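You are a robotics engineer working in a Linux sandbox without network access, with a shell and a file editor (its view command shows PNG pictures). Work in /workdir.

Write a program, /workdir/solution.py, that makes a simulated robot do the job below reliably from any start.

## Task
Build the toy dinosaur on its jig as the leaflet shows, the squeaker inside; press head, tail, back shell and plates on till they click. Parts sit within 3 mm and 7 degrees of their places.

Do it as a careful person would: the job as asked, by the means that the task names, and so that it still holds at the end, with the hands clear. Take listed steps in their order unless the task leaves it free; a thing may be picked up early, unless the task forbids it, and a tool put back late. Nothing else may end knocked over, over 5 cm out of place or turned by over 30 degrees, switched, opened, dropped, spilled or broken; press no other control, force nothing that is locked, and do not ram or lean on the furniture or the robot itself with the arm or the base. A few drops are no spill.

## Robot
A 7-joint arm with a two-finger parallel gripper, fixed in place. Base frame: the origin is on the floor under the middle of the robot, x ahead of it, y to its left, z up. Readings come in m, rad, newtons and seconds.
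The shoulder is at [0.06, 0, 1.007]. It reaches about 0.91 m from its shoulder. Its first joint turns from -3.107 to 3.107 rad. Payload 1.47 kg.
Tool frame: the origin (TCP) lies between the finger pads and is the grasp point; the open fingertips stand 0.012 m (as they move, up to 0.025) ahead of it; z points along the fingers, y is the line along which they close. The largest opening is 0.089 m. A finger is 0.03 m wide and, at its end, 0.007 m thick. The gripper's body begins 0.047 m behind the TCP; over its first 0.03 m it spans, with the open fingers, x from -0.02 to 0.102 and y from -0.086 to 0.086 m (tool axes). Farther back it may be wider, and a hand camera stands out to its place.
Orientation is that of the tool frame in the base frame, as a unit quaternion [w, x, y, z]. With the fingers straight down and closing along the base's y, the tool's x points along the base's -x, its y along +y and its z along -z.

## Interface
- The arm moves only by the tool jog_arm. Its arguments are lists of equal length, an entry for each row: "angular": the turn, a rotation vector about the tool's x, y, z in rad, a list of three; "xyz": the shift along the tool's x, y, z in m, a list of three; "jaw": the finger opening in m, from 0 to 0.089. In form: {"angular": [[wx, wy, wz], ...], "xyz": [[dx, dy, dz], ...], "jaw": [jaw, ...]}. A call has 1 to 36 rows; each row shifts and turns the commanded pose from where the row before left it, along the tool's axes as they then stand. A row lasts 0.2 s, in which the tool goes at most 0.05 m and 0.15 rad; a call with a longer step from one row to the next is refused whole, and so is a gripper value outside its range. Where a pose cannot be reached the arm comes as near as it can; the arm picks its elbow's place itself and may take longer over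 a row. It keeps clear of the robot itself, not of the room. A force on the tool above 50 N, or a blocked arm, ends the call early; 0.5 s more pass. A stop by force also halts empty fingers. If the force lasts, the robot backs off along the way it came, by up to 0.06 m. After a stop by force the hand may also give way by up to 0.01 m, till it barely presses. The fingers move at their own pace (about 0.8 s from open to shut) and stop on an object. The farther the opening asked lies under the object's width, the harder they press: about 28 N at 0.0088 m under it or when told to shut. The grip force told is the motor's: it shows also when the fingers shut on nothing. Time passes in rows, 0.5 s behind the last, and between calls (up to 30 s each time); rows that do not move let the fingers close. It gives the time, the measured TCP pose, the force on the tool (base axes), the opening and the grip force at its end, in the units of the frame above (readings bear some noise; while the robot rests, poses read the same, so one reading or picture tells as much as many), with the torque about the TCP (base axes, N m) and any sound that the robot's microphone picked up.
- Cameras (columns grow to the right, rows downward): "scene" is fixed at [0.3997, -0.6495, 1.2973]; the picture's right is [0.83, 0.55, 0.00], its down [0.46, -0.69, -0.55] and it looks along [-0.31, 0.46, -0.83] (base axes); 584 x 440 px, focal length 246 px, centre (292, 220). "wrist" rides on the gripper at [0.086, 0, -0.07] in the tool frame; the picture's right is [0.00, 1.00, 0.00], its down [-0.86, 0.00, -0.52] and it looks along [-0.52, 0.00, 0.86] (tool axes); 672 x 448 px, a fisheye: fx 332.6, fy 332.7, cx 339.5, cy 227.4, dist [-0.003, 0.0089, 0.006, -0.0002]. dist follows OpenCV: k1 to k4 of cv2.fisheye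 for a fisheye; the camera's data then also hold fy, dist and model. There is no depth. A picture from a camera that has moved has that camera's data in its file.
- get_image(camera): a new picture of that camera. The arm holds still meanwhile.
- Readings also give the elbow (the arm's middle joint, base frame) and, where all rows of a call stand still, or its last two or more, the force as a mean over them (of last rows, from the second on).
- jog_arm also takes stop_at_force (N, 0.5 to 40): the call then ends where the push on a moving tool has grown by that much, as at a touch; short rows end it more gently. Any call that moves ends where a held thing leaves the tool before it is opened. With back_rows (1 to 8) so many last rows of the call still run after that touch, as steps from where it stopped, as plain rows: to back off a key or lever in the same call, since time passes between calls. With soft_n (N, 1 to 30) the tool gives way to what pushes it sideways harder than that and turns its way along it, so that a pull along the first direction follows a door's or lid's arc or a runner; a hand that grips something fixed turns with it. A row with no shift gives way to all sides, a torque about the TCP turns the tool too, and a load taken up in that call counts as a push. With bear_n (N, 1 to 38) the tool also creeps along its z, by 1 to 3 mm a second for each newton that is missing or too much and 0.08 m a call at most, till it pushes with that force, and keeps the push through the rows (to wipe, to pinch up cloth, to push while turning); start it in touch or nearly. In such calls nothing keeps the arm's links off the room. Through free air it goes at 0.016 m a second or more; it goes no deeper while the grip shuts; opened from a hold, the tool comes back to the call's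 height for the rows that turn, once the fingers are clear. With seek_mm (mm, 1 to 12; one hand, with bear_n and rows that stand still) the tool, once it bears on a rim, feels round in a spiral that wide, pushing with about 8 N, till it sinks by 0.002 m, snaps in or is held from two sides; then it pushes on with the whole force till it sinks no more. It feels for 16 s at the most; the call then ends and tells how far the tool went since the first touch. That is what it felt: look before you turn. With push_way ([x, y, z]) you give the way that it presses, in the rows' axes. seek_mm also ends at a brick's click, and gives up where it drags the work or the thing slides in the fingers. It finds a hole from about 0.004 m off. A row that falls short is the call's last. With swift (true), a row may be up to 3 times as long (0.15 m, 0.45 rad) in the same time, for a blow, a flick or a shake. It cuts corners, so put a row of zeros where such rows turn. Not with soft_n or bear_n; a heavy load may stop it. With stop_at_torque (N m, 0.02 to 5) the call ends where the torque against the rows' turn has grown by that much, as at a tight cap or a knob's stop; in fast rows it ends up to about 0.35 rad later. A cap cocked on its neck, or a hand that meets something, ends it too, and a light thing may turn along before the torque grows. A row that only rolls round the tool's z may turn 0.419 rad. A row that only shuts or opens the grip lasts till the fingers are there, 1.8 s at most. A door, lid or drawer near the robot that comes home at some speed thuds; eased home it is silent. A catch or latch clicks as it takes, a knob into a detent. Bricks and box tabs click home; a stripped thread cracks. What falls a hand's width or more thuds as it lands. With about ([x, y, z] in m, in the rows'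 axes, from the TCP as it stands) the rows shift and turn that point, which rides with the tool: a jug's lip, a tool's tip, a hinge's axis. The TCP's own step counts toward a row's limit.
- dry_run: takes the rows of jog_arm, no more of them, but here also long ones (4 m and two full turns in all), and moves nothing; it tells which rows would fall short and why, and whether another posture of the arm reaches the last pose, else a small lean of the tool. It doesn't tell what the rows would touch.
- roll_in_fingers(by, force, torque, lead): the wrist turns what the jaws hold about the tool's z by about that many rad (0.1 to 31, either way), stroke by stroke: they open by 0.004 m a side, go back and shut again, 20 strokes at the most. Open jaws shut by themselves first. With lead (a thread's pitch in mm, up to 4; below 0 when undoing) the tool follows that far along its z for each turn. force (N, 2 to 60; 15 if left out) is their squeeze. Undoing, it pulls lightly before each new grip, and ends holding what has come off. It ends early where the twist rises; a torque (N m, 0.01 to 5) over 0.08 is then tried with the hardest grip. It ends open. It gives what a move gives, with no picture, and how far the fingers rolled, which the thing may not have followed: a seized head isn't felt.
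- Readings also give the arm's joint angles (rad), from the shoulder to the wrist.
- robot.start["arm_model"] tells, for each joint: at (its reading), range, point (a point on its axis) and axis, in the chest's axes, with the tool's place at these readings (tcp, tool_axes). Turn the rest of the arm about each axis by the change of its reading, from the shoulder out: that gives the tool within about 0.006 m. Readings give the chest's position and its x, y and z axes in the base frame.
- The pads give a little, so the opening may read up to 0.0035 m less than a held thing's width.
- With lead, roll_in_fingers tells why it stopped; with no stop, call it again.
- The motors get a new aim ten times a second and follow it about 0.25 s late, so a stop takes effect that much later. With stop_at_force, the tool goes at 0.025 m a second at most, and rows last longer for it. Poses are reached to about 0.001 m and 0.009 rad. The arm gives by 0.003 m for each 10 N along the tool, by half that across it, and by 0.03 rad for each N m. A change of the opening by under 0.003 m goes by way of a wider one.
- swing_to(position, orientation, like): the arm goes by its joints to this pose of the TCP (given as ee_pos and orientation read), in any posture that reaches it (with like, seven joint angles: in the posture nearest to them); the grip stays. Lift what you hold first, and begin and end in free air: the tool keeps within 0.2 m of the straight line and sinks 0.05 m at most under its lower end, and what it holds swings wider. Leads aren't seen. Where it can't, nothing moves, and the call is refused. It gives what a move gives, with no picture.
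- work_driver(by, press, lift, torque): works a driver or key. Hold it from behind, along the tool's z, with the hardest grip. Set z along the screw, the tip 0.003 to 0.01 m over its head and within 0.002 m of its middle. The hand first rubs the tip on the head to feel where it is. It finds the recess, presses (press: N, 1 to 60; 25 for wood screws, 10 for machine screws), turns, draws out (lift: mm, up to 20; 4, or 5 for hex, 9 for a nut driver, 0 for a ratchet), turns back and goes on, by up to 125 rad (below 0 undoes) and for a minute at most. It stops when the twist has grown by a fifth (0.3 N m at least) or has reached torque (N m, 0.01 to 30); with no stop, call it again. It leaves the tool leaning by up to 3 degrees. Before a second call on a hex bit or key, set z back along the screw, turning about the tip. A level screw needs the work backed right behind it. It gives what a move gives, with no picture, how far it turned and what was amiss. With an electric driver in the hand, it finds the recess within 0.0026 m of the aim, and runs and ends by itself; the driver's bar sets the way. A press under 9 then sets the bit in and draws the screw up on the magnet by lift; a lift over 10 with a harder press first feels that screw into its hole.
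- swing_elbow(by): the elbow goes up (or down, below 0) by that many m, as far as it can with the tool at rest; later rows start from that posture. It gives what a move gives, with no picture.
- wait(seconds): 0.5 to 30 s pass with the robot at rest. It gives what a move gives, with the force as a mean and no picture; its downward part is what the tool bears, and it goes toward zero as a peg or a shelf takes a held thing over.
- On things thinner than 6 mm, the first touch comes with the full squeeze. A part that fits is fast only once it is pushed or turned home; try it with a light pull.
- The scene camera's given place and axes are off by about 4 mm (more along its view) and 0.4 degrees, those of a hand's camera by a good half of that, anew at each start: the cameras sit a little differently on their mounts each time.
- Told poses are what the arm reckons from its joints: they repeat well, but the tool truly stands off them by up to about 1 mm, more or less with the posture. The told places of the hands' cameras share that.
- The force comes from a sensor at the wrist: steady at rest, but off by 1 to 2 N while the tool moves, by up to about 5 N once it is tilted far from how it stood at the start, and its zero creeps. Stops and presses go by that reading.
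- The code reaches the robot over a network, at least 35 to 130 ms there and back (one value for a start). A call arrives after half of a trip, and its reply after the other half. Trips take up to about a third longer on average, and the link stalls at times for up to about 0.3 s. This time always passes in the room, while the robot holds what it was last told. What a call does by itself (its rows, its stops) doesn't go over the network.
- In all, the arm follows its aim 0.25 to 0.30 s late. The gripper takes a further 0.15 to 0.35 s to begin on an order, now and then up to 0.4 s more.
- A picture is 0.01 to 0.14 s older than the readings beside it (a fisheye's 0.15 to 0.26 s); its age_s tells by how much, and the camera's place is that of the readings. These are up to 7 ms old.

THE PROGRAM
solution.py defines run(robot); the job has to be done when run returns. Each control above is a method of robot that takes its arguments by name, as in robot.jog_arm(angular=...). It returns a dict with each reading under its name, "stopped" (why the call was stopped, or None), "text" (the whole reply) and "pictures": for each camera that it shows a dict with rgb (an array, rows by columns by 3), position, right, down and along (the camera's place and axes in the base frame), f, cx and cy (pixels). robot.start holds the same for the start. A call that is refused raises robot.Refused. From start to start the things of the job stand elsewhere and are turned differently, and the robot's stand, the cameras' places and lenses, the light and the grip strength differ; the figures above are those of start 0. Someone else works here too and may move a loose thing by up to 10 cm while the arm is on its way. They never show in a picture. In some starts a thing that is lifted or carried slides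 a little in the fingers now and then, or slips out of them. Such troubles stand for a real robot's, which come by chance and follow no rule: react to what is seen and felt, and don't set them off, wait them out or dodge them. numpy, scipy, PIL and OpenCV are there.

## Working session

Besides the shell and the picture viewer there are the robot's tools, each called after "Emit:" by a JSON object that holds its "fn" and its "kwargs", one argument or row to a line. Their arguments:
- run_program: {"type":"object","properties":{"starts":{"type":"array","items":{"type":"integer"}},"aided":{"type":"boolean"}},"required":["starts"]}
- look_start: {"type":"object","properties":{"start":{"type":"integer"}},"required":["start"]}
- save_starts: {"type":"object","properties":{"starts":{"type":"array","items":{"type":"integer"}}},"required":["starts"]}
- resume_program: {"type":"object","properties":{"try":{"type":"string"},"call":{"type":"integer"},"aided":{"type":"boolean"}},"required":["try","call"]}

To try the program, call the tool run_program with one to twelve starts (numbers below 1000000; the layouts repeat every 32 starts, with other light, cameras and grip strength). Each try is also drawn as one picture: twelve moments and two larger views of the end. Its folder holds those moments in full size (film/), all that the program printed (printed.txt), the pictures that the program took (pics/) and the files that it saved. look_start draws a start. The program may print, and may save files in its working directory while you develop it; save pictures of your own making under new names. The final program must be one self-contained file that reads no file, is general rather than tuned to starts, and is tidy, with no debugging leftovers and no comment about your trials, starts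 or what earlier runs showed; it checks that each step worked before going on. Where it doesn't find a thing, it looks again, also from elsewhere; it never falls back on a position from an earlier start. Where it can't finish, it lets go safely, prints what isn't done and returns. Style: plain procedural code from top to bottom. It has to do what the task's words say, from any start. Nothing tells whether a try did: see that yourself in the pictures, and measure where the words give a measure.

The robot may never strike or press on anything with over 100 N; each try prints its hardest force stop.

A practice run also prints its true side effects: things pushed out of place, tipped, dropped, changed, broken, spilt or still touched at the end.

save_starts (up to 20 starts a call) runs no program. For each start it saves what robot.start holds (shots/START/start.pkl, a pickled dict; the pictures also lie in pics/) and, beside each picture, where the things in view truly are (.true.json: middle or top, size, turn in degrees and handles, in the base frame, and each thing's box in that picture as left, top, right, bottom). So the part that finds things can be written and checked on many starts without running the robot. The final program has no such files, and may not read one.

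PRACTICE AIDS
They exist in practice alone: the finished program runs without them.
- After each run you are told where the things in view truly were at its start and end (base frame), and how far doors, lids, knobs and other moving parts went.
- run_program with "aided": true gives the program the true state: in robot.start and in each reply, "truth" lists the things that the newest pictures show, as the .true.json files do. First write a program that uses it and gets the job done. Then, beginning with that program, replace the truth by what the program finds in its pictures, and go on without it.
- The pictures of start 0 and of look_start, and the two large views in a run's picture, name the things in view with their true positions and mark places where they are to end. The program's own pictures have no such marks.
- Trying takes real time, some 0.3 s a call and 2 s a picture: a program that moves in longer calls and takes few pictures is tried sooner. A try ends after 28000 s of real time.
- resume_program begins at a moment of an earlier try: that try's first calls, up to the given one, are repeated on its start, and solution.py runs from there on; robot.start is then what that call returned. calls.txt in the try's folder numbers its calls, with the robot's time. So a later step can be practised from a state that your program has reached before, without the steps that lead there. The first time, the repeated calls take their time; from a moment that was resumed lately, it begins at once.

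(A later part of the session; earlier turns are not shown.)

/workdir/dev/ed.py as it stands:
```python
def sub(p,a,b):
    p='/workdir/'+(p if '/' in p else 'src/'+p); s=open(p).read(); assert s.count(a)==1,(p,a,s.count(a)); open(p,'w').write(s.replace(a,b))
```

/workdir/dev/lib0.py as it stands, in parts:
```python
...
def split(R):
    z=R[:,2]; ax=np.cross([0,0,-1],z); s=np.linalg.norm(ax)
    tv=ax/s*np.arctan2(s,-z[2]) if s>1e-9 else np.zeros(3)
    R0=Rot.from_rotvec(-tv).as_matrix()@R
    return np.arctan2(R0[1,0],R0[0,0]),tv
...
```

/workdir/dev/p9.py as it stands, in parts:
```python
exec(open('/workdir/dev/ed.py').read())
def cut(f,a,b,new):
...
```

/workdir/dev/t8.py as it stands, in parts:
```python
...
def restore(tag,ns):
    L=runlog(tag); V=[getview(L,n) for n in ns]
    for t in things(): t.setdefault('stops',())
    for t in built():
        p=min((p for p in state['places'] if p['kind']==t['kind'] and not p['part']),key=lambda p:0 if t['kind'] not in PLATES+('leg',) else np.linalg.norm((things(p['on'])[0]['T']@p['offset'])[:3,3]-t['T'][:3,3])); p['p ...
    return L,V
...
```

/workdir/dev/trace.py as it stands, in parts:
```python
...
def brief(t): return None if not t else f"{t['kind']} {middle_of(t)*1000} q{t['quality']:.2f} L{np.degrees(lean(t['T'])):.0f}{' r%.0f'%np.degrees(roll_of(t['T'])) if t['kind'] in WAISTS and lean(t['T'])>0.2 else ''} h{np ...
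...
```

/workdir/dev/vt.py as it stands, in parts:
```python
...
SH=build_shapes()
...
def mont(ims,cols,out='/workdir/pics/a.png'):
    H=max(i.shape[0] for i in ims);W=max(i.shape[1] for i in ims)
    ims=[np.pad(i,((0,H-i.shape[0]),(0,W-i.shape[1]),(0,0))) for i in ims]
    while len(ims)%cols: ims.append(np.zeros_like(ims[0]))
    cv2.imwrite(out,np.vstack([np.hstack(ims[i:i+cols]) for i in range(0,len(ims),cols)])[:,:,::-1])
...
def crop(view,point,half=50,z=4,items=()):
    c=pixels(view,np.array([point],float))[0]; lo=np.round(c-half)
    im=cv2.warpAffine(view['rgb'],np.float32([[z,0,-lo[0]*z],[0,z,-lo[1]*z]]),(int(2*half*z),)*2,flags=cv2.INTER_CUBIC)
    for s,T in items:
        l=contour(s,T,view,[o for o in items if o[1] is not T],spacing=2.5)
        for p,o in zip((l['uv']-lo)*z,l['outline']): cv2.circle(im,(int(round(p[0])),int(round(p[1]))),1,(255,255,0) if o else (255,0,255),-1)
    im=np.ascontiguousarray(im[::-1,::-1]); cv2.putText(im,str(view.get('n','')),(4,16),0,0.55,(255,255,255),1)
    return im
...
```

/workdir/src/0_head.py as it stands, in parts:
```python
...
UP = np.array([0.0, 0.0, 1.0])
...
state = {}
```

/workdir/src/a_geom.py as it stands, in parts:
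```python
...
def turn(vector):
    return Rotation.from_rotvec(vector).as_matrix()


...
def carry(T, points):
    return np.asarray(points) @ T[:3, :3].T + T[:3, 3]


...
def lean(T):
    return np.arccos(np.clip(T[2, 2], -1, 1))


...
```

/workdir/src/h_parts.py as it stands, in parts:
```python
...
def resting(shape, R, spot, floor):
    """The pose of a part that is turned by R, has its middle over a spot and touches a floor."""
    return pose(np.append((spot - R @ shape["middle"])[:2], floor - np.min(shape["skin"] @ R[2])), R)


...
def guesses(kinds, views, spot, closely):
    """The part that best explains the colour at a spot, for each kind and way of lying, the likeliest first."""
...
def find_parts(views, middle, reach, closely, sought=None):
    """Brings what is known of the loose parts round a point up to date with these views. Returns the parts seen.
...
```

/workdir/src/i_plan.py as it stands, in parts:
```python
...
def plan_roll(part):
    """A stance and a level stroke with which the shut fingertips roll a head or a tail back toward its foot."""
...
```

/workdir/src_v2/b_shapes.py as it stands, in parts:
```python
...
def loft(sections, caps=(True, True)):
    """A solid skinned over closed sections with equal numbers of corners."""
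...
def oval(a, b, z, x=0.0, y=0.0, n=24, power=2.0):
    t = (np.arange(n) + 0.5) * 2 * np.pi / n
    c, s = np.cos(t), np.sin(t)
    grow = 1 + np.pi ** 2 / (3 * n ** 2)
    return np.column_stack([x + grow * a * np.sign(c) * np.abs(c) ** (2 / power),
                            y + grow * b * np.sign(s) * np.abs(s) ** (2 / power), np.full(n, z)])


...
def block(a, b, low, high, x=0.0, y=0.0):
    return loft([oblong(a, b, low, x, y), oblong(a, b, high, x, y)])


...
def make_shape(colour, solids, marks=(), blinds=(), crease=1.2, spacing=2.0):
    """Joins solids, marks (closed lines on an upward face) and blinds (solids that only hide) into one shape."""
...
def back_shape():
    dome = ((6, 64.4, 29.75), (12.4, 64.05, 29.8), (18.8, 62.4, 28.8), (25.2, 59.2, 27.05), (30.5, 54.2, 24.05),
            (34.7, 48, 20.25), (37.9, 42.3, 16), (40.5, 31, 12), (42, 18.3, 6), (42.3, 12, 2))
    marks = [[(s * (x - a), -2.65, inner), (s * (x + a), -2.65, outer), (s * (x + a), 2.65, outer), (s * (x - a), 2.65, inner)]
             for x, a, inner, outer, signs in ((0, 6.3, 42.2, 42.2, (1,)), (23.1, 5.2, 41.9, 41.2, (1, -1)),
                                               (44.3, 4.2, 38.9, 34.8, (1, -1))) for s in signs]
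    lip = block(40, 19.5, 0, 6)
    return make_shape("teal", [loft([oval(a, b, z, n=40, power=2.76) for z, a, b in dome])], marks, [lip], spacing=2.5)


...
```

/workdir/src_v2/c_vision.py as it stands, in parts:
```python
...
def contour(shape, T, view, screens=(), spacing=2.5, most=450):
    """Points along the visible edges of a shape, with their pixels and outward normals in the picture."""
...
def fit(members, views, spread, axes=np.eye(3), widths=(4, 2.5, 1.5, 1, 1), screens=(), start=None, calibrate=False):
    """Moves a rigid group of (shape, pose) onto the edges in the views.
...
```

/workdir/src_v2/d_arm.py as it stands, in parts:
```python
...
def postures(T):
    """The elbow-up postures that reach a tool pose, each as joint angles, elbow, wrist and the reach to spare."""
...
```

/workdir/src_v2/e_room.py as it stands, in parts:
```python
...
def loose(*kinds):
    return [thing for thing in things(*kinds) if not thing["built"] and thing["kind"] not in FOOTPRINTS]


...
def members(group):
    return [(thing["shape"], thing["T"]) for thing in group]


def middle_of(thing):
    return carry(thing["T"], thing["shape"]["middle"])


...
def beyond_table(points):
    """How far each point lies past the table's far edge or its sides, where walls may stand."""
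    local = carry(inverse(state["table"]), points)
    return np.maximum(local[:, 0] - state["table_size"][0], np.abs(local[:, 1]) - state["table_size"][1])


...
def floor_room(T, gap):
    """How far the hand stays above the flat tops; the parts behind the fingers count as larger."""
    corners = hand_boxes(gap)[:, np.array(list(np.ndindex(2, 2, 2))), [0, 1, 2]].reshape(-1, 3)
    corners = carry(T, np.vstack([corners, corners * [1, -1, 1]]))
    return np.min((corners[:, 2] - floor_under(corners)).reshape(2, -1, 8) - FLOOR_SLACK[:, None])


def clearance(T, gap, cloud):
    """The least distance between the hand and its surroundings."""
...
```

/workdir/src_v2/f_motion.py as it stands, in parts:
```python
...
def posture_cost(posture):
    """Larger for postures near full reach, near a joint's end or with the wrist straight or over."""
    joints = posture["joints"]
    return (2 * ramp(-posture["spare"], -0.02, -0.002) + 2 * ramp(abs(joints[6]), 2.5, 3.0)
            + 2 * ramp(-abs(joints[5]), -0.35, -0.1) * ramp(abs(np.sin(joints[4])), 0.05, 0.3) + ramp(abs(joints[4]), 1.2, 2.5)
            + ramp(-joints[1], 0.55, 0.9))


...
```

```bash
cd /workdir; for s in 12 14 19 22; do echo == $s; grep -v "come_down floor\|pick_up True\| aim \|calibrate\|overview" runs/025_start$s/trace.txt | sed 's/  */ /g; s/\[ /[/g' | sed -E 's/inspect [a-z]+ \[[^]]*\] r[0-9.]+ ->/>/; s/ c[0-9]+ / /' | cut -c1-125; done
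```

```text
== 12
68s v11 > head [320.4 -78.1 754.8] q0.87 L0 h-170 views 2 truth [-0.6 -0.1 -0.2] L0
68s v11 MOVE c0.1(p0.1 q0.1) y0 s0 d5 t0/0 m7
108s v14 travel NOROUTE
111s v15 > head [328.3 361.7 754.9] q0.88 L0 h-179 views 2 truth [-0.7 -0.3 -0.1] L0
111s v15 NO ROLL
111s v15 MOVE c0.1(p0.1 q0.0) y0 s0 d5 t0/0 m7
146s v18 travel NOROUTE
150s v19 > head [327.7 361.8 754.9] q0.88 L0 h-179 views 2 truth [-1.3 -0.2 -0.1] L0
150s v19 NO ROLL
150s v19 MOVE c0.1(p0.1 q0.0) y0 s0 d5 t0/0 m7
185s v22 travel NOROUTE
188s v23 > head [327.7 362.2 754.9] q0.87 L0 h-179 views 2 truth [-1.3 -0.8 -0.1] L0
188s v23 NO ROLL
188s v23 MOVE c0.1(p0.1 q0.0) y0 s0 d5 t0/0 m7
222s v26 travel NOROUTE
225s v27 > head [328.4 362.1 754.8] q0.87 L0 h-178 views 2 truth [-0.6 -0.9 -0.2] L0
225s v27 NO ROLL
225s v27 MOVE c0.1(p0.1 q0.0) y0 s0 d5 t0/0 m7
261s v30 travel NOROUTE
264s v31 > head [327.5 362.2 754.8] q0.87 L0 h-179 views 2 truth [-1.5 -0.8 -0.2] L0
264s v31 NO ROLL
264s v31 MOVE c0.1(p0.1 q0.0) y0 s0 d5 t0/0 m7
299s v34 travel NOROUTE
302s v35 > head [327.9 362.1 754.8] q0.88 L0 h-179 views 2 truth [-1.1 -0.9 -0.2] L0
311s v37 > tail [634.6 148.8 753. ] q0.81 L0 h-102 views 2 truth [-1.4 -1.2 -2. ] L0
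311s v37 MOVE c0.1(p0.1 q0.1) y0 s0 d5 t0/0 m7
331s v38 STOPPED the held thing left the tool; the commanded pose is now the measured one
331s v38 travel FAILED miss 10.7 goal [683.1 172.5 834.3] j [0.3 0.7 0. 1.4 -0. 1. 0.3] at [0.3 0.7 -0. 1.4 0. 1. 0.4]
332s v38 give_up LOST tail
342s v40 > tail [668.3 167.7 752.8] q0.74 L0 h-55 views 2 truth [-1.7 -0.3 -2.2] L0
351s v42 > tail [669.2 168.3 753. ] q0.81 L0 h-54 views 2 truth [-0.8 0.3 -2. ] L0
365s v42 roll_over 1.5N:5.9 moved 34 F[-1.1, -0.7, 3.6]
378s v45 > tail [683.9 179.5 749. ] q0.75 L80 r-80 h-60 views 3 truth [-3.1 -1.5 -0. ] L81
391s v45 roll_over 1.5N:5.0 moved 34 F[-0.3, 0.8, -0.7]
399s v47 > tail [684.3 179. 750.4] q0.71 L73 r-73 h-61 views 2 truth [-2.7 -2. 1.4] L81
413s v47 roll_over 1.5N:5.8 moved 33 F[-0.1, 0.3, 0.3]
421s v49 > tail [668. 170.4 752.9] q0.81 L0 h-58 views 2 truth [-1. -0.6 -2.1] L0
434s v49 roll_over 1.5N:5.8 moved 33 F[0.0, -0.1, 1.9]
448s v52 > tail [678.2 178.2 753.1] q0.60 L0 h-61 views 3 truth [-6.8 -2.8 4.1] L81
464s v52 roll_over 1.5N:4.6 moved 33 F[0.0, 0.7, -0.9]
487s v56 > tail [677.5 179.1 753.1] q0.56 L0 h-61 UNSURE views 4 truth [-7.5 -1.9 4.1] L81
496s v58 > tail [682.5 179.5 748.7] q0.76 L80 r-80 h-63 views 2 truth [-2.5 -1.5 -0.3] L81
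505s v60 > belly [311.8 175.2 758.9] q0.87 L0 h-102 views 2 truth [-1.2 0.2 -0.1] L0
505s v60 MOVE c0.1(p0.0 q0.0) y0 s0 d9 t0/0 m7
544s v64 > belly [602.8 -77.6 758.9] q0.85 L0 h180 views 2 truth [-1.2 0.4 -0.1] L0
544s v64 MOVE c3.4(p1.0 q1.2) y0 s0 d9 t60/66 m7
615s v70 > belly [603.4 -81.5 758.6] q0.88 L180 r180 h92 UNSURE views 4 truth [-0.6 0.5 -0.4] L180
645s v74 > belly [603.4 -81.8 756.4] q0.80 L180 r-180 h92 UNSURE views 4 truth [-0.6 0.2 -2.6] L180
676s v78 > belly [603.2 -81.7 758.7] q0.89 L180 r180 h92 UNSURE views 4 truth [-0.8 0.3 -0.3] L180
676s v78 plan_step belly STAGE-tipped c18.1(p1.8 q0.8) y5 s-10 d5 t75/53 m7
724s v79 pick_up False gap 71.6/57.3
749s v83 > belly [602.5 -82.4 758.6] q0.90 L180 r180 h92 UNSURE views 4 truth [-1.5 -0.4 -0.4] L180
768s v87 > belly [602.4 -82.3 758.7] q0.90 L180 r180 h92 UNSURE views 4 truth [-1.6 -0.3 -0.3] L180
768s v87 plan_step belly STAGE-tipped c17.7(p1.9 q0.9) y5 s-10 d9 t75/53 m7
816s v88 pick_up False gap 71.6/57.3
840s v92 > belly [601.5 -83.2 758.7] q0.89 L180 r180 h93 UNSURE views 4 truth [-0.5 -0.2 -0.3] L180
858s v96 > belly [601.4 -83.2 758.7] q0.89 L180 r180 h93 UNSURE views 4 truth [-0.6 -0.2 -0.3] L180
858s v96 plan_step belly STAGE-tipped c17.6(p1.8 q0.9) y5 s-10 d9 t75/53 m7
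906s v97 pick_up False gap 71.6/57.3
917s v99 > back [485.2 255.9 768.1] q0.72 L0 h23 views 2 truth [-0.8 -0.1 3.1] L0
917s v99 MOVE c3.0(p0.7 q1.0) y0 s-8 d6 t45/45 m7
968s v103 > back [848.9 266.6 764.1] q0.92 L0 h0 views 2 truth [-1.1 -0.4 3.1] L0
968s v103 MOVE c5.2(p1.9 q1.6) y0 s0 d5 t60/66 m7
994s v104 HEARD thud
994s v104 STOPPED stopped in row 18: the held thing left the tool; the commanded pose is now the measured one
994s v104 travel FAILED miss 276.4 goal [817.7 267.5 888.5] j [0.6 1.1 0. 1. 1.4 -0.5 2. ] at [0.6 1.1 0. 1. 1.6 -0.5 -0.6]
994s v104 give_up LOST back
1020s v107 > back [889. 348.5 764.5] q0.64 L0 h137 views 3 truth [8. 2.5 3.5] L180
1056s v110 > None views 3
1095s v113 > None views 3
1128s v115 > leg [602.2 -275.6 753.6] q0.84 L1 h-56 views 2 truth [-0.8 0.4 -0.4] L0
1140s v117 > leg [415.2 -412.2 759.1] q0.70 L0 h-35 views 2 truth [-0.8 -0.2 -0.9] L0
1210s v124 > None views 3
1242s v127 > None views 3
1267s v129 > leg [543.3 -316.2 759.6] q0.81 L1 h-42 views 2 truth [-0.7 -0.2 -0.4] L0
1282s v131 > leg [335.4 -136.8 753.4] q0.83 L2 h-33 views 2 truth [-1.6 0.2 -0.6] L0
1290s v133 > leg [335.4 -137.1 752.8] q0.82 L0 h93 views 2 truth [-1.6 -0.1 -1.2] L0
1303s v136 > None views 3
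1319s v139 > None views 3
1332s v141 > leg [543.8 -317.1 758.7] q0.84 L1 h-159 views 2 truth [-0.2 -1.1 -1.3] L0
1351s v144 > None views 3
1358s v146 > leg [415.3 -412.3 758.1] q0.78 L0 h49 views 2 truth [-0.7 -0.3 -1.9] L0
1383s v148 > leg [335.2 -137.3 752.3] q0.82 L1 h-81 views 2 truth [-1.8 -0.3 -1.7] L0
1414s v151 > None views 3
1429s v152 travel NOROUTE
1433s v153 > head [327.4 362. 754.7] q0.79 L0 h-179 views 2 truth [-1.6 -1. -0.3] L0
1454s v156 > None views 3
1464s v158 > leg [601.1 -275.5 753.8] q0.79 L0 h17 views 2 truth [-1.9 0.5 -0.2] L0
1481s v160 > leg [602.8 -276.3 753.8] q0.80 L0 h-0 views 2 truth [-0.2 -0.3 -0.2] L0
1497s v162 > leg [542.8 -317.2 758.3] q0.84 L0 h5 views 2 truth [-1.2 -1.2 -1.7] L0
1526s v165 > tail [681.8 180.4 748. ] q0.78 L81 r-81 h-63 views 3 truth [-3.2 -0.6 -1. ] L81
1539s v167 > tail [683.3 178.3 748.3] q0.76 L79 r-79 h-63 views 2 truth [-1.7 -2.7 -0.7] L81
1539s v167 look_at NO VIEW [952.5 -612.5 755. ]
1539s v167 look_at NO VIEW [952.5 -612.5 755. ]
1539s v167 look_at NO VIEW [952.5 -612.5 755. ]
1539s v167 look_at NO VIEW [952.5 -612.5 755. ]
1539s v167 > None views 0
1554s v170 > None views 3
1565s v173 > None views 3
1582s v176 > None views 3
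1593s v178 > back [884.3 345.7 773.4] q0.69 L12 r10 h139 views 2 truth [3.3 -0.3 12.4] L180
1593s v178 plan_step back NONE
1629s v180 > back [883.5 347.4 772.5] q0.65 L21 r21 h137 views 2 truth [2.5 1.4 11.5] L180
1629s v180 plan_step back NONE
1656s v182 > back [883.3 347.8 772.3] q0.64 L21 r21 h137 views 2 truth [2.3 1.8 11.3] L180
1656s v182 plan_step back NONE
1681s v182 END cpu 656.535797553 MB 355 []
== 14
73s v11 > head [301.1 246.9 754.9] q0.83 L0 h-110 views 2 truth [0.1 -1.1 -0.1] L0
73s v11 MOVE c0.1(p0.0 q0.1) y0 s0 d5 t0/0 m7
112s v15 > head [333.2 417. 754.9] q0.87 L0 h180 views 2 truth [-0.8 -1. -0.1] L0
112s v15 NO ROLL
112s v15 MOVE c0.2(p0.1 q0.1) y0 s0 d5 t0/0 m7
160s v19 > head [332. 418.1 754.9] q0.88 L0 h30 views 2 truth [-0. -0.9 -0.1] L0
174s v19 roll_over 1.5N:6.9 moved 34 F[0.4, 0.2, -0.1]
184s v21 > head [331.4 420.5 754.9] q0.89 L0 h29 views 2 truth [-0.6 -0.5 -0.1] L0
198s v21 roll_over 1.5N:8.0 moved 33 F[0.5, 0.3, 0.4]
206s v23 > head [329.7 425.5 754.9] q0.88 L0 h28 views 2 truth [-0.3 -1.5 -0.1] L0
220s v23 roll_over 1.5N:7.2 moved 34 F[0.8, -0.1, 1.0]
230s v25 > head [328.2 431. 754.9] q0.87 L0 h27 views 2 truth [-0.8 -1. -0.1] L0
244s v25 roll_over 1.5N:7.0 moved 33 F[0.9, -0.1, 0.4]
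255s v27 > head [325.3 438.5 754.9] q0.88 L0 h26 views 2 truth [-0.7 -0.5 -0.1] L0
263s v29 > tail [642.1 256.8 753. ] q0.84 L0 h132 views 2 truth [0.1 -1.2 -2. ] L0
263s v29 MOVE c0.2(p0.1 q0.1) y0 s0 d5 t0/0 m7
301s v33 > tail [707.8 222.1 753. ] q0.82 L0 h30 views 2 truth [-0.2 -0.9 -2. ] L0
314s v33 roll_over 1.5N:5.6 moved 34 F[0.8, 0.5, 0.4]
323s v35 > tail [706.3 224.2 753. ] q0.81 L0 h23 views 2 truth [-0.7 -0.8 -2. ] L0
337s v35 roll_over 1.5N:5.3 moved 34 F[0.7, 0.0, 0.4]
345s v37 > tail [704.2 227.1 753. ] q0.83 L0 h23 views 2 truth [-0.8 -0.9 -2. ] L0
359s v37 roll_over 1.5N:5.0 moved 35 F[1.8, 1.4, 3.1]
367s v39 > tail [697.6 240.7 753.1] q0.61 L0 h20 views 2 truth [1.6 -7.3 4.1] L81
380s v39 roll_over 1.5N:3.1 moved 34 F[0.7, 0.5, 0.3]
401s v43 > tail [696.4 240.1 753.1] q0.58 L0 h20 UNSURE views 4 truth [0.4 -7.9 4.1] L81
410s v45 > tail [697.5 240.7 753. ] q0.63 L0 h18 views 2 truth [1.5 -7.3 4. ] L81
425s v45 roll_over 1.5N:4.1 moved 34 F[0.4, 0.2, 0.2]
432s v47 > tail [696.9 240.4 753.1] q0.60 L0 h20 views 2 truth [0.9 -7.6 4.1] L81
443s v49 > belly [387.6 123.2 763. ] q0.82 L0 h-167 views 2 truth [-0.4 -0.8 -0. ] L0
443s v49 MOVE c0.1(p0.1 q0.0) y0 s0 d9 t0/0 m7
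480s v53 > belly [607.3 -137.8 759. ] q0.83 L0 h-180 views 2 truth [-0.7 -0.8 -0. ] L0
480s v53 MOVE c4.6(p1.0 q1.2) y0 s-8 d5 t60/66 m7
559s v59 > belly [616.1 -150.8 758.7] q0.78 L180 r-180 h93 UNSURE views 4 truth [0.1 -1.8 -0.3] L180
585s v62 > None views 3
654s v69 > None views 3
669s v72 > None views 3
683s v75 > None views 3
709s v79 > belly [616.6 -150.8 758.7] q0.72 L180 r-180 h92 UNSURE views 4 truth [0.6 -1.8 -0.3] L180
733s v83 > belly [616.1 -150.7 758.8] q0.82 L180 r-180 h93 UNSURE views 4 truth [0.1 -1.7 -0.2] L180
733s v83 plan_step belly STAGE-asitis c21.1(p0.0 q0.1) y5 s0 d9 t0/0 m7
811s v89 > belly [613.5 -133.8 758.7] q0.87 L180 r-180 h153 UNSURE views 4 truth [-0.5 -0.8 -0.3] L180
831s v93 > belly [613.6 -133.9 758.7] q0.84 L180 r-180 h153 UNSURE views 4 truth [-0.4 -0.9 -0.3] L180
844s v96 > None views 3
902s v103 > None views 3
916s v106 > None views 3
928s v109 > None views 3
950s v113 > belly [614.1 -133.9 758.6] q0.85 L180 r180 h153 UNSURE views 4 truth [0.1 -0.9 -0.4] L180
965s v116 > None views 3
991s v120 > belly [614. -133.3 759. ] q0.83 L180 r180 h153 UNSURE views 4 truth [-0. -0.3 -0. ] L180
1010s v123 > None views 3
1025s v126 > None views 3
1042s v129 > None views 3
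1062s v132 > None views 3
1076s v135 > None views 3
1120s v138 > None views 3
1166s v141 > None views 3
1188s v144 > None views 3
1231s v148 > belly [613.3 -134.4 758.8] q0.79 L180 r-180 h153 UNSURE views 4 truth [-0.7 -1.4 -0.2] L180
1264s v152 > belly [613.6 -133.8 758.8] q0.89 L180 r-180 h153 UNSURE views 4 truth [-0.4 -0.8 -0.2] L180
1278s v155 > None views 3
1297s v158 > None views 3
1319s v161 > None views 3
1352s v164 > None views 3
1361s v167 > None views 3
1361s v167 look_at NO VIEW [965.6 -90.1 755.1]
1361s v167 look_at NO VIEW [965.6 -90.1 755.1]
1361s v167 look_at NO VIEW [965.6 -90.1 755.1]
1361s v167 look_at NO VIEW [965.6 -90.1 755.1]
1361s v167 > None views 0
1378s v170 > None views 3
1399s v173 > None views 3
1418s v175 > back [456.2 286.7 769.4] q0.70 L2 h70 views 2 truth [-0.8 -1.3 3.4] L2
1418s v175 MOVE c0.1(p0.1 q0.0) y0 s0 d6 t2/0 m7
1460s v179 > back [312.8 357.5 764.2] q0.92 L0 h60 views 2 truth [-0.2 -0.5 3.2] L0
1460s v179 MOVE c5.0(p1.7 q1.6) y0 s0 d5 t60/66 m7
1514s v183 > head [324.9 439. 754.8] q0.85 L0 h26 views 2 truth [-1.1 -0. -0.2] L0
1531s v185 travel NOROUTE
1554s v187 > head [324.8 439. 754.4] q0.83 L0 h26 views 4 truth [-1.2 -0. -0.6] L0
1632s v193 > head [325.2 439.6 754.8] q0.86 L0 h26 views 2 truth [-0.8 0.6 -0.2] L0
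1649s v195 travel NOROUTE
1678s v197 > head [324.9 438.9 754.5] q0.85 L0 h26 views 4 truth [-1.1 -0.1 -0.5] L0
1710s v198 END cpu 676.577741939 MB 435 []
== 19
71s v11 > head [343.7 -169.7 754.9] q0.85 L0 h-133 views 2 truth [1.7 -0.7 -0.1] L0
71s v11 MOVE c0.1(p0.0 q0.1) y0 s0 d5 t0/0 m7
114s v15 > head [709.2 256.8 754.9] q0.86 L0 h30 views 2 truth [1.2 -0.2 -0.1] L0
130s v15 roll_over 1.5N:6.0 moved 35 F[0.3, -0.1, -0.1]
139s v17 > head [703.6 266.4 754.8] q0.86 L0 h29 views 2 truth [0.6 -0.6 -0.2] L0
153s v17 roll_over 1.5N:6.4 moved 34 F[-0.1, -0.1, 0.1]
163s v19 > head [696.9 277.4 754.8] q0.87 L0 h28 views 2 truth [0.9 -0.6 -0.2] L0
179s v19 roll_over 1.5N:6.0 moved 34 F[0.1, -0.2, 0.3]
186s v21 > head [689.2 287.9 754.9] q0.87 L0 h27 views 2 truth [1.2 -0.1 -0.1] L0
199s v21 roll_over 1.5N:6.1 moved 34 F[-0.1, -0.2, 0.1]
206s v23 > head [682.3 296.5 754.9] q0.87 L0 h27 views 2 truth [0.3 -0.5 -0.1] L0
219s v23 roll_over 1.5N:6.0 moved 35 F[0.1, -0.4, 0.1]
227s v25 > head [680. 300.3 755. ] q0.88 L0 h26 views 2 truth [1. -0.7 -0. ] L0
236s v27 > tail [400.4 289.4 755.4] q0.75 L1 h-173 views 2 truth [2.4 -0.6 -3.6] L0
236s v27 MOVE c0.1(p0.1 q0.0) y0 s0 d5 t1/0 m7
245s v28 has_stayed True [-0.7 0.7 1.7]
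277s v31 > tail [328. 402.5 753. ] q0.80 L0 h-179 views 2 truth [1. -0.5 -2. ] L0
277s v31 NO ROLL
277s v31 MOVE c0.1(p0.1 q0.0) y0 s0 d5 t0/0 m7
316s v35 > tail [327.1 401.9 753. ] q0.80 L0 h-179 views 2 truth [1.1 -0.1 -2. ] L0
316s v35 NO ROLL
316s v35 MOVE c0.1(p0.1 q0.0) y0 s0 d5 t0/0 m7
354s v39 > tail [327.7 403.6 753. ] q0.79 L0 h-179 views 2 truth [1.7 -0.4 -2. ] L0
354s v39 NO ROLL
354s v39 MOVE c0.1(p0.1 q0.0) y0 s0 d5 t0/0 m7
393s v43 > tail [327.8 401.8 753. ] q0.80 L0 h-178 views 2 truth [1.8 -0.2 -2. ] L0
393s v43 NO ROLL
393s v43 MOVE c0.1(p0.1 q0.0) y0 s0 d5 t0/0 m7
430s v47 > tail [327.7 402.1 752.9] q0.80 L0 h-177 views 2 truth [1.7 0.1 -2.1] L0
430s v47 NO ROLL
430s v47 MOVE c0.1(p0.1 q0.0) y0 s0 d5 t0/0 m7
469s v51 > tail [327.3 402.8 753. ] q0.79 L0 h-176 views 2 truth [1.3 -0.2 -2. ] L0
478s v53 > belly [407.8 188.2 763. ] q0.84 L0 h90 views 2 truth [1.8 0.2 -0. ] L0
478s v53 MOVE c0.2(p0.1 q0.1) y0 s0 d9 t0/0 m7
520s v57 > belly [313.6 -373.8 758.9] q0.85 L0 h-60 views 2 truth [1.6 -0.8 -0.1] L0
520s v57 MOVE c3.4(p1.0 q1.2) y0 s0 d9 t60/66 m7
592s v63 > belly [316.5 -370. 758.8] q0.84 L180 r180 h30 UNSURE views 4 truth [1.5 -1. -0.2] L180
615s v67 > belly [316.3 -370.2 758.4] q0.78 L180 r180 h30 UNSURE views 4 truth [1.3 -1.2 -0.6] L180
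631s v70 > None views 3
704s v78 > belly [316.6 -370. 758.8] q0.86 L180 r180 h30 UNSURE views 4 truth [1.6 -1. -0.2] L180
724s v81 > None views 3
741s v84 > None views 3
752s v87 > None views 3
769s v90 > None views 3
785s v93 > None views 3
811s v96 > None views 3
841s v99 > None views 3
870s v102 > None views 3
910s v105 > None views 3
950s v108 > None views 3
976s v111 > None views 3
999s v114 > None views 3
1024s v117 > None views 3
1048s v120 > None views 3
1072s v123 > None views 3
1090s v126 > None views 3
1100s v129 > None views 3
1119s v132 > None views 3
1137s v135 > None views 3
1148s v138 > None views 3
1154s v140 > back [502. 257. 768.1] q0.78 L0 h89 views 2 truth [1. -0. 3.1] L0
1154s v140 MOVE c0.8(p0.2 q0.1) y0 s0 d4 t0/0 m7
1182s v142 hover BLOCKED h16 short 31.4 F[0.2, 0.5, -0.4]
1226s v146 > back [312.7 -373.6 793.5] q0.51 L4 h119 UNSURE views 4 truth [1.7 -0.6 3.5] L4
1300s v150 > back [312.8 -373.6 793.4] q0.52 L4 h119 UNSURE views 4 truth [1.8 -0.6 3.4] L4
1414s v158 > back [312.5 -373.3 794. ] q0.53 L4 h119 UNSURE views 4 truth [1.5 -0.3 4. ] L4
1448s v160 > leg [642.7 -247.9 753.9] q0.80 L0 h87 views 2 truth [1.7 -0.9 -0.1] L0
1457s v162 > leg [499.2 -598.4 753.8] q0.80 L1 h-5 views 2 truth [1.2 -0.4 -0.2] L0
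1465s v164 > leg [484.5 -502.7 754. ] q0.75 L0 h2 views 2 truth [1.5 -0.7 -0. ] L0
1474s v166 > leg [646.2 -508. 753.9] q0.76 L0 h-2 views 2 truth [1.2 -0. -0.1] L0
1490s v169 > None views 3
1504s v172 > None views 3
1518s v175 > None views 3
1536s v178 > None views 3
1548s v180 > leg [484.6 -501.5 753.8] q0.76 L0 h-6 views 2 truth [1.6 0.5 -0.2] L0
1628s v184 > back [312.4 -374.5 793. ] q0.54 L4 h119 UNSURE views 4 truth [1.4 -1.5 3. ] L4
1671s v187 > None views 3
1702s v190 > None views 3
1702s v190 END cpu 719.813247098 MB 404 []
== 22
74s v11 > head [588.3 7. 754.8] q0.89 L0 h177 views 2 truth [-0.7 -2. -0.2] L0
74s v11 MOVE c0.8(p0.2 q0.1) y0 s-6 d5 t15/15 m7
110s v15 > head [558.4 37.7 754.9] q0.88 L0 h180 views 2 truth [-0.6 -1.3 -0.1] L0
125s v15 roll_over 1.5N:6.4 moved 33 F[-0.1, 0.1, 0.1]
132s v17 > head [558.5 34.8 754.9] q0.89 L0 h179 views 2 truth [-0.5 -2.2 -0.1] L0
146s v17 roll_over 1.5N:6.7 moved 34 F[-0.2, -0.1, -0.3]
154s v19 > head [558. 31.6 754.9] q0.89 L0 h179 views 2 truth [-0. -2.4 -0.1] L0
168s v19 roll_over 1.5N:6.4 moved 34 F[0.0, 0.1, -0.1]
175s v21 > head [557.8 28. 754.9] q0.90 L0 h179 views 2 truth [-0.2 -2. -0.1] L0
189s v21 roll_over 1.5N:5.7 moved 34 F[0.3, -0.2, 0.0]
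196s v23 > head [556.7 24.6 754.9] q0.89 L0 h178 views 2 truth [-0.3 -2.4 -0.1] L0
210s v23 roll_over 1.5N:6.3 moved 33 F[0.1, 0.1, -0.1]
218s v25 > head [556.4 19. 754.9] q0.89 L0 h178 views 2 truth [-0.6 -2. -0.1] L0
225s v27 > tail [306.5 169.5 752.9] q0.83 L0 h-118 views 2 truth [-0.5 -1.5 -2.1] L0
225s v27 MOVE c0.1(p0.1 q0.0) y0 s0 d5 t0/0 m7
261s v31 > tail [478.1 -124.4 753. ] q0.82 L0 h150 views 2 truth [-0.9 -2.4 -2. ] L0
273s v31 roll_over 1.5N:5.4 moved 34 F[-0.7, 0.6, 3.1]
292s v35 > tail [469.3 -139.3 749.5] q0.70 L71 r-71 h144 views 4 truth [1.3 -0.3 0.5] L81
307s v35 roll_over 1.5N:6.9 moved 34 F[0.2, 0.2, 0.0]
314s v37 > tail [480.7 -124.2 753. ] q0.82 L0 h148 views 2 truth [-0.3 -1.2 -2. ] L0
328s v37 roll_over 1.5N:5.5 moved 34 F[0.3, 0.2, 0.0]
336s v39 > tail [480.8 -126.9 753. ] q0.82 L0 h146 views 2 truth [-0.2 -1.9 -2. ] L0
349s v39 roll_over 1.5N:6.2 moved 34 F[0.2, 0.3, 0.3]
357s v41 > tail [480.4 -128.2 753. ] q0.81 L0 h144 views 2 truth [-0.6 -2.2 -2. ] L0
370s v41 roll_over 1.5N:6.1 moved 34 F[0.1, 0.0, -0.1]
377s v43 > tail [479.7 -130.8 753. ] q0.82 L0 h142 views 2 truth [-0.3 -1.8 -2. ] L0
387s v45 > belly [418.4 431.5 762.6] q0.87 L0 h-45 views 2 truth [0.4 -1.5 -0.4] L0
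387s v45 MOVE c0.1(p0.0 q0.1) y0 s0 d9 t0/0 m7
425s v49 > belly [327.4 361.3 759. ] q0.83 L0 h60 views 2 truth [0.4 -1.7 -0. ] L0
425s v49 MOVE c3.5(p1.0 q1.2) y0 s0 d9 t60/66 m7
495s v55 > belly [326.1 358.3 758.6] q0.79 L180 r180 h-1 UNSURE views 4 truth [-0.9 -1.7 -0.4] L180
514s v59 > belly [326.1 358.1 758.6] q0.76 L180 r180 h-1 UNSURE views 4 truth [-0.9 -1.9 -0.4] L180
535s v63 > belly [326. 358.2 758.7] q0.78 L180 r180 h-1 UNSURE views 4 truth [-1. -1.8 -0.3] L180
552s v66 > None views 3
579s v69 > None views 3
644s v76 > None views 3
659s v79 > None views 3
674s v82 > None views 3
685s v85 > None views 3
704s v88 > None views 3
722s v91 > None views 3
744s v94 > None views 3
772s v97 > None views 3
813s v100 > None views 3
835s v103 > None views 3
856s v106 > None views 3
880s v109 > None views 3
896s v112 > None views 3
919s v115 > None views 3
936s v118 > None views 3
964s v121 > None views 3
995s v124 > None views 3
1004s v127 > None views 3
1016s v130 > None views 3
1034s v133 > None views 3
1044s v136 > None views 3
1060s v138 > back [538.7 353.9 768.1] q0.78 L0 h93 views 2 truth [0.7 -1.1 3.1] L0
1060s v138 MOVE c2.3(p0.6 q0.3) y0 s3 d2 t30/30 m7
1101s v142 > back [777.9 317.5 764.2] q0.93 L0 h60 views 2 truth [-0.1 -2.5 3.2] L0
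1101s v142 MOVE c10.9(p7.6 q1.5) y0 s0 d5 t60/66 m10
1165s v146 > back [776. 321.7 772.2] q0.72 L19 r-19 h123 views 2 truth [-0. -4.3 9.2] L152
1165s v146 plan_step back STAGE-upright c6.2(p1.0 q0.3) y0 s8 d4 t35/30 m7
1174s v147 has_stayed False [0. 0. 0.]
1174s v147 pick_up False gap 72.8/59.0
1182s v149 > back [776.4 320.8 772. ] q0.70 L18 r-18 h123 views 2 truth [0.4 -5.2 9. ] L152
1182s v149 plan_step back STAGE-upright c6.3(p1.4 q0.3) y0 s6 d4 t34/30 m7
1190s v150 has_stayed False [0. 0. 0.]
1190s v150 pick_up False gap 72.8/59.0
1198s v152 > back [776.3 321. 771.6] q0.70 L18 r-18 h123 views 2 truth [0.3 -5. 8.6] L152
1198s v152 plan_step back STAGE-upright c6.4(p1.1 q0.3) y0 s8 d4 t34/30 m7
1207s v153 has_stayed False [0. 0. 0.]
1207s v153 pick_up False gap 72.8/59.0
1212s v153 END cpu 360.944254965 MB 350 []
```

```bash
cd /workdir && for f in runs/02[0-4]_start*/trace.txt; do python3 - $f <<'EOF'
import sys,re
L=open(sys.argv[1]).read().splitlines()
for i,l in enumerate(L):
    if 'give_up LOST' in l:
        forced=any('FORCED' in x for x in L[max(0,i-3):i])
        k=l.split('LOST ')[1]
        pl=[x for x in L[:i] if 'plan_step' in x][-1]
        nx=[x for x in L[i:i+14] if '-> '+k in x or 'ADOPT' in x or 'after_fall' in x]
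        pre=' '.join(x.split()[3] for x in L[i-3:i])
        print(sys.argv[1].split('/')[1],'F' if forced else 'NAT',k,'|',' '.join(pl.split()[-5:-1]),'|',pre,'|',re.sub(r' +',' ',nx[0].split('->')[-1])[-75:] if nx else None)
EOF
done; grep -c "pick_up True" runs/02[0-4]_start*/trace.txt | awk -F: '{s+=$2} END {print s}'
```

```text
024_start100 NAT small plate | y0 s3 d2 t45/45 | pick_up STOPPED travel | late [ 623.3 -662.8 744.8] q0.79 L90 h-86 views 2 truth [-0.7 0.2 -0.2] L90
024_start104 NAT leg | y0 s-8 d3 t48/45 | plan_step STOPPED pick_up |  leg [540.2 57.6 749.6] q0.89 L95 h-49 views 2 truth [-0.8 0.6 -1.4] L94
024_start114 NAT small plate | y0 s6 d4 t1/0 | HEARD STOPPED travel | plate [ 354.7 -220.3 750.7] q0.76 L90 h27 views 2 truth [-1.3 0.7 -0.3] L90
467
```

```bash
cd /workdir && cat > dev/t9.py <<'EOF'
exec(open('/workdir/dev/t8.py').read().split("if __name__")[0])
ims=[]
for tag,ns,p in(('025_start22',[144,145],[.776,.325,.763]),('025_start12',[178,179],[.881,.346,.761]),('025_start14',[60,61],[.616,-.149,.759]),('025_start14',[38,43],[.696,.248,.749])):
    L,V=restore(tag,ns); ims+=[crop(v,p,half=110,z=1.6) for v in V]
mont(ims,4)
L,V=restore('025_start12',[13,14]); part=find_parts(V,np.array([.328,.362,.755]),0.07,True,'head')[0]
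print(state['table'][:3,3],state['table_size'],beyond_table(middle_of(part)[None]))
_st=stance
def stance(T,*a):
    r=_st(T,*a); print(T[:3,3],r and r['cost'],[round(float(posture_cost(p)),1) for p in postures(T)],clearance(T,0,a[3]['cloud']),floor_room(T,0)); return r
print(plan_roll(part))
EOF
OMP_NUM_THREADS=1 timeout 550 python3 dev/t9.py | head -12
```

```text
[ 0.665  -0.1475  0.74  ] [0.4175 0.595 ] [-0.0858]
[0.3429 0.3729 0.7799] None [0.0] 0.01574548546280301 0.01574548546280301
[0.3433 0.3389 0.7799] 0.0 [0.0] 0.01574548546280301 0.01574548546280301
[0.3429 0.3729 0.7799] None [0.0] 0.01574548546280301 0.01574548546280301
[0.3433 0.3389 0.7799] None [0.0] 0.01574548546280301 0.01574548546280301
[0.3336 0.3728 0.7807] None [1.0] 0.015646663957090957 0.015646663957090957
[0.334  0.3388 0.7807] None [1.0] 0.015646663957090957 0.015646663957090957
[0.3336 0.3728 0.7807] None [0.0] 0.015646663957090957 0.015646663957090957
[0.334  0.3388 0.7807] None [0.0] 0.015646663957090957 0.015646663957090957
[0.3522 0.373  0.7807] None [1.0, 0.0] 0.015646663957090957 0.015646663957090957
[0.3526 0.339  0.7807] 0.09800000000000006 [1.0, 0.0] 0.015646663957090957 0.015646663957090957
[0.3522 0.373  0.7807] None [0.0, 1.0] 0.015646663957090957 0.015646663957090957
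```

View /workdir/pics/a.png

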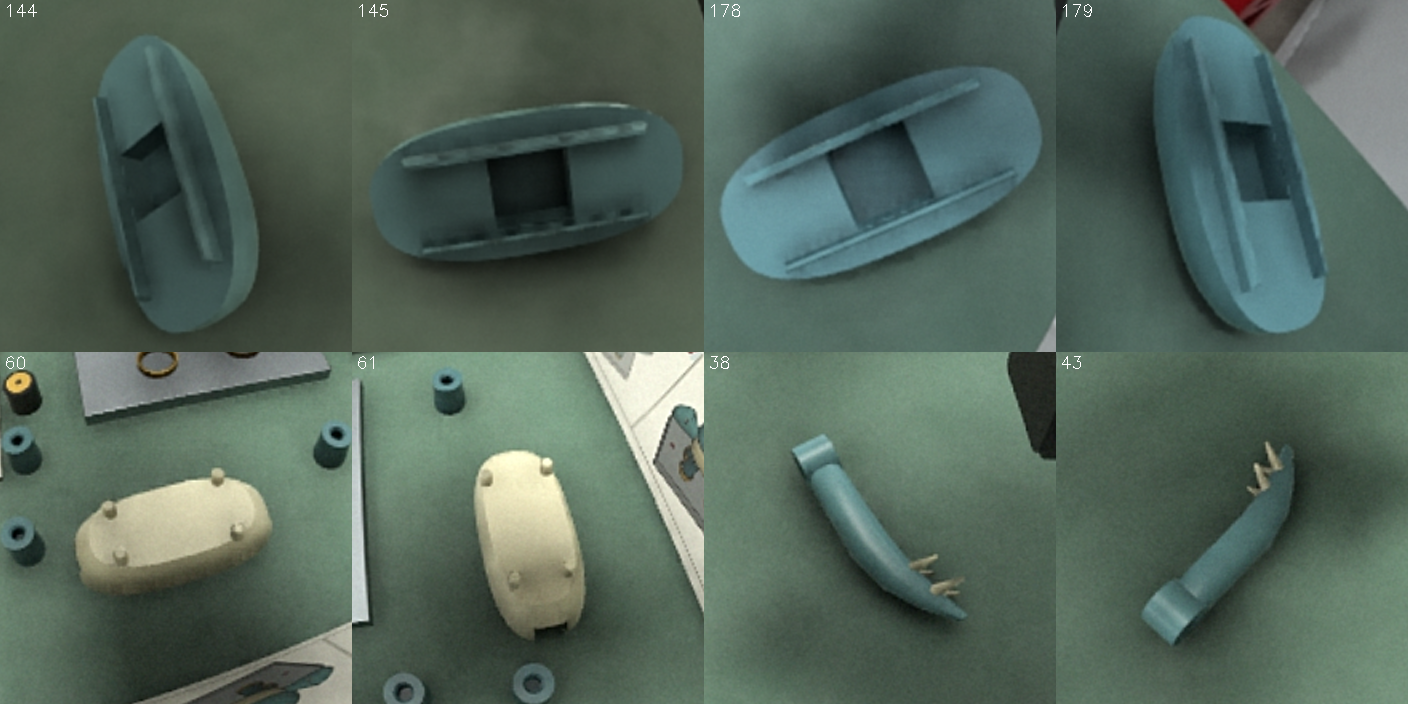

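```bash
cd /workdir && cat > /tmp/e5.py <<'EOF'
exec(open('/workdir/dev/ed.py').read())
sub('b_shapes.py','''    lip = block(40, 19.5, 0, 6)
    return make_shape("teal", [loft([oval(a, b, z, n=40, power=2.76) for z, a, b in dome])], marks, [lip], spacing=2.5)''',
'''    underside = [block(47, 1.5, 0, 6, 0, y) for y in (17.8, -17.8)] + [block(16, 16, 5.8, 6)]
    return make_shape("teal", [loft([oval(a, b, z, n=40, power=2.76) for z, a, b in dome])] + underside, marks, spacing=2.5)''')
EOF
python3 /tmp/e5.py; cat > dev/t9.py <<'EOF'
exec(open('/workdir/dev/t8.py').read().split("if __name__")[0])
ims=[]
L,V=restore('025_start12',[178,179]); S=SH['back']
T=resting(S,turn(UP*np.radians(136))@turn([np.pi,0,0]),np.array([.881,.346,0]),0.74)
m,q=fit([(S,T)],V,[.003]*3+[.05]*3); T=m@T; print(q,carry(T,S['middle']),lean(T))
ims+=[crop(v,carry(T,S['middle']),half=110,z=2.4,items=[(S,T)]) for v in V]
L,V=restore('025_start12',[78]); b=loose('belly')[0]; print(fit(members([b]),V,[.001]*3+[.02]*3)[1],contour(b['shape'],b['T'],V[0])['length'])
ims.append(crop(V[0],middle_of(b),half=220,z=1.2,items=members([b])))
L,V=restore('025_start14',[59,60,61]); p=np.array([.616,-.149,.759])
for v in V: ims.append(crop(dict(v,rgb=np.uint8(255*np.dstack([v['maps']['cream'],v['maps']['yellow'],v['maps']['pale']]))),p,half=110,z=2.4))
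print([brief(t) for t in guesses(['belly'],V,p,True)])
mont(ims,3)
EOF
OMP_NUM_THREADS=1 timeout 550 python3 dev/t9.py | head -12
```

```text
0.565171478243372 [0.8793 0.3452 0.7602] 3.1330311225939034
0.881185822041656 449.3431895986253
['belly [ 617.8 -152.6  759. ] q0.74 L0 h90 UNSURE']
```

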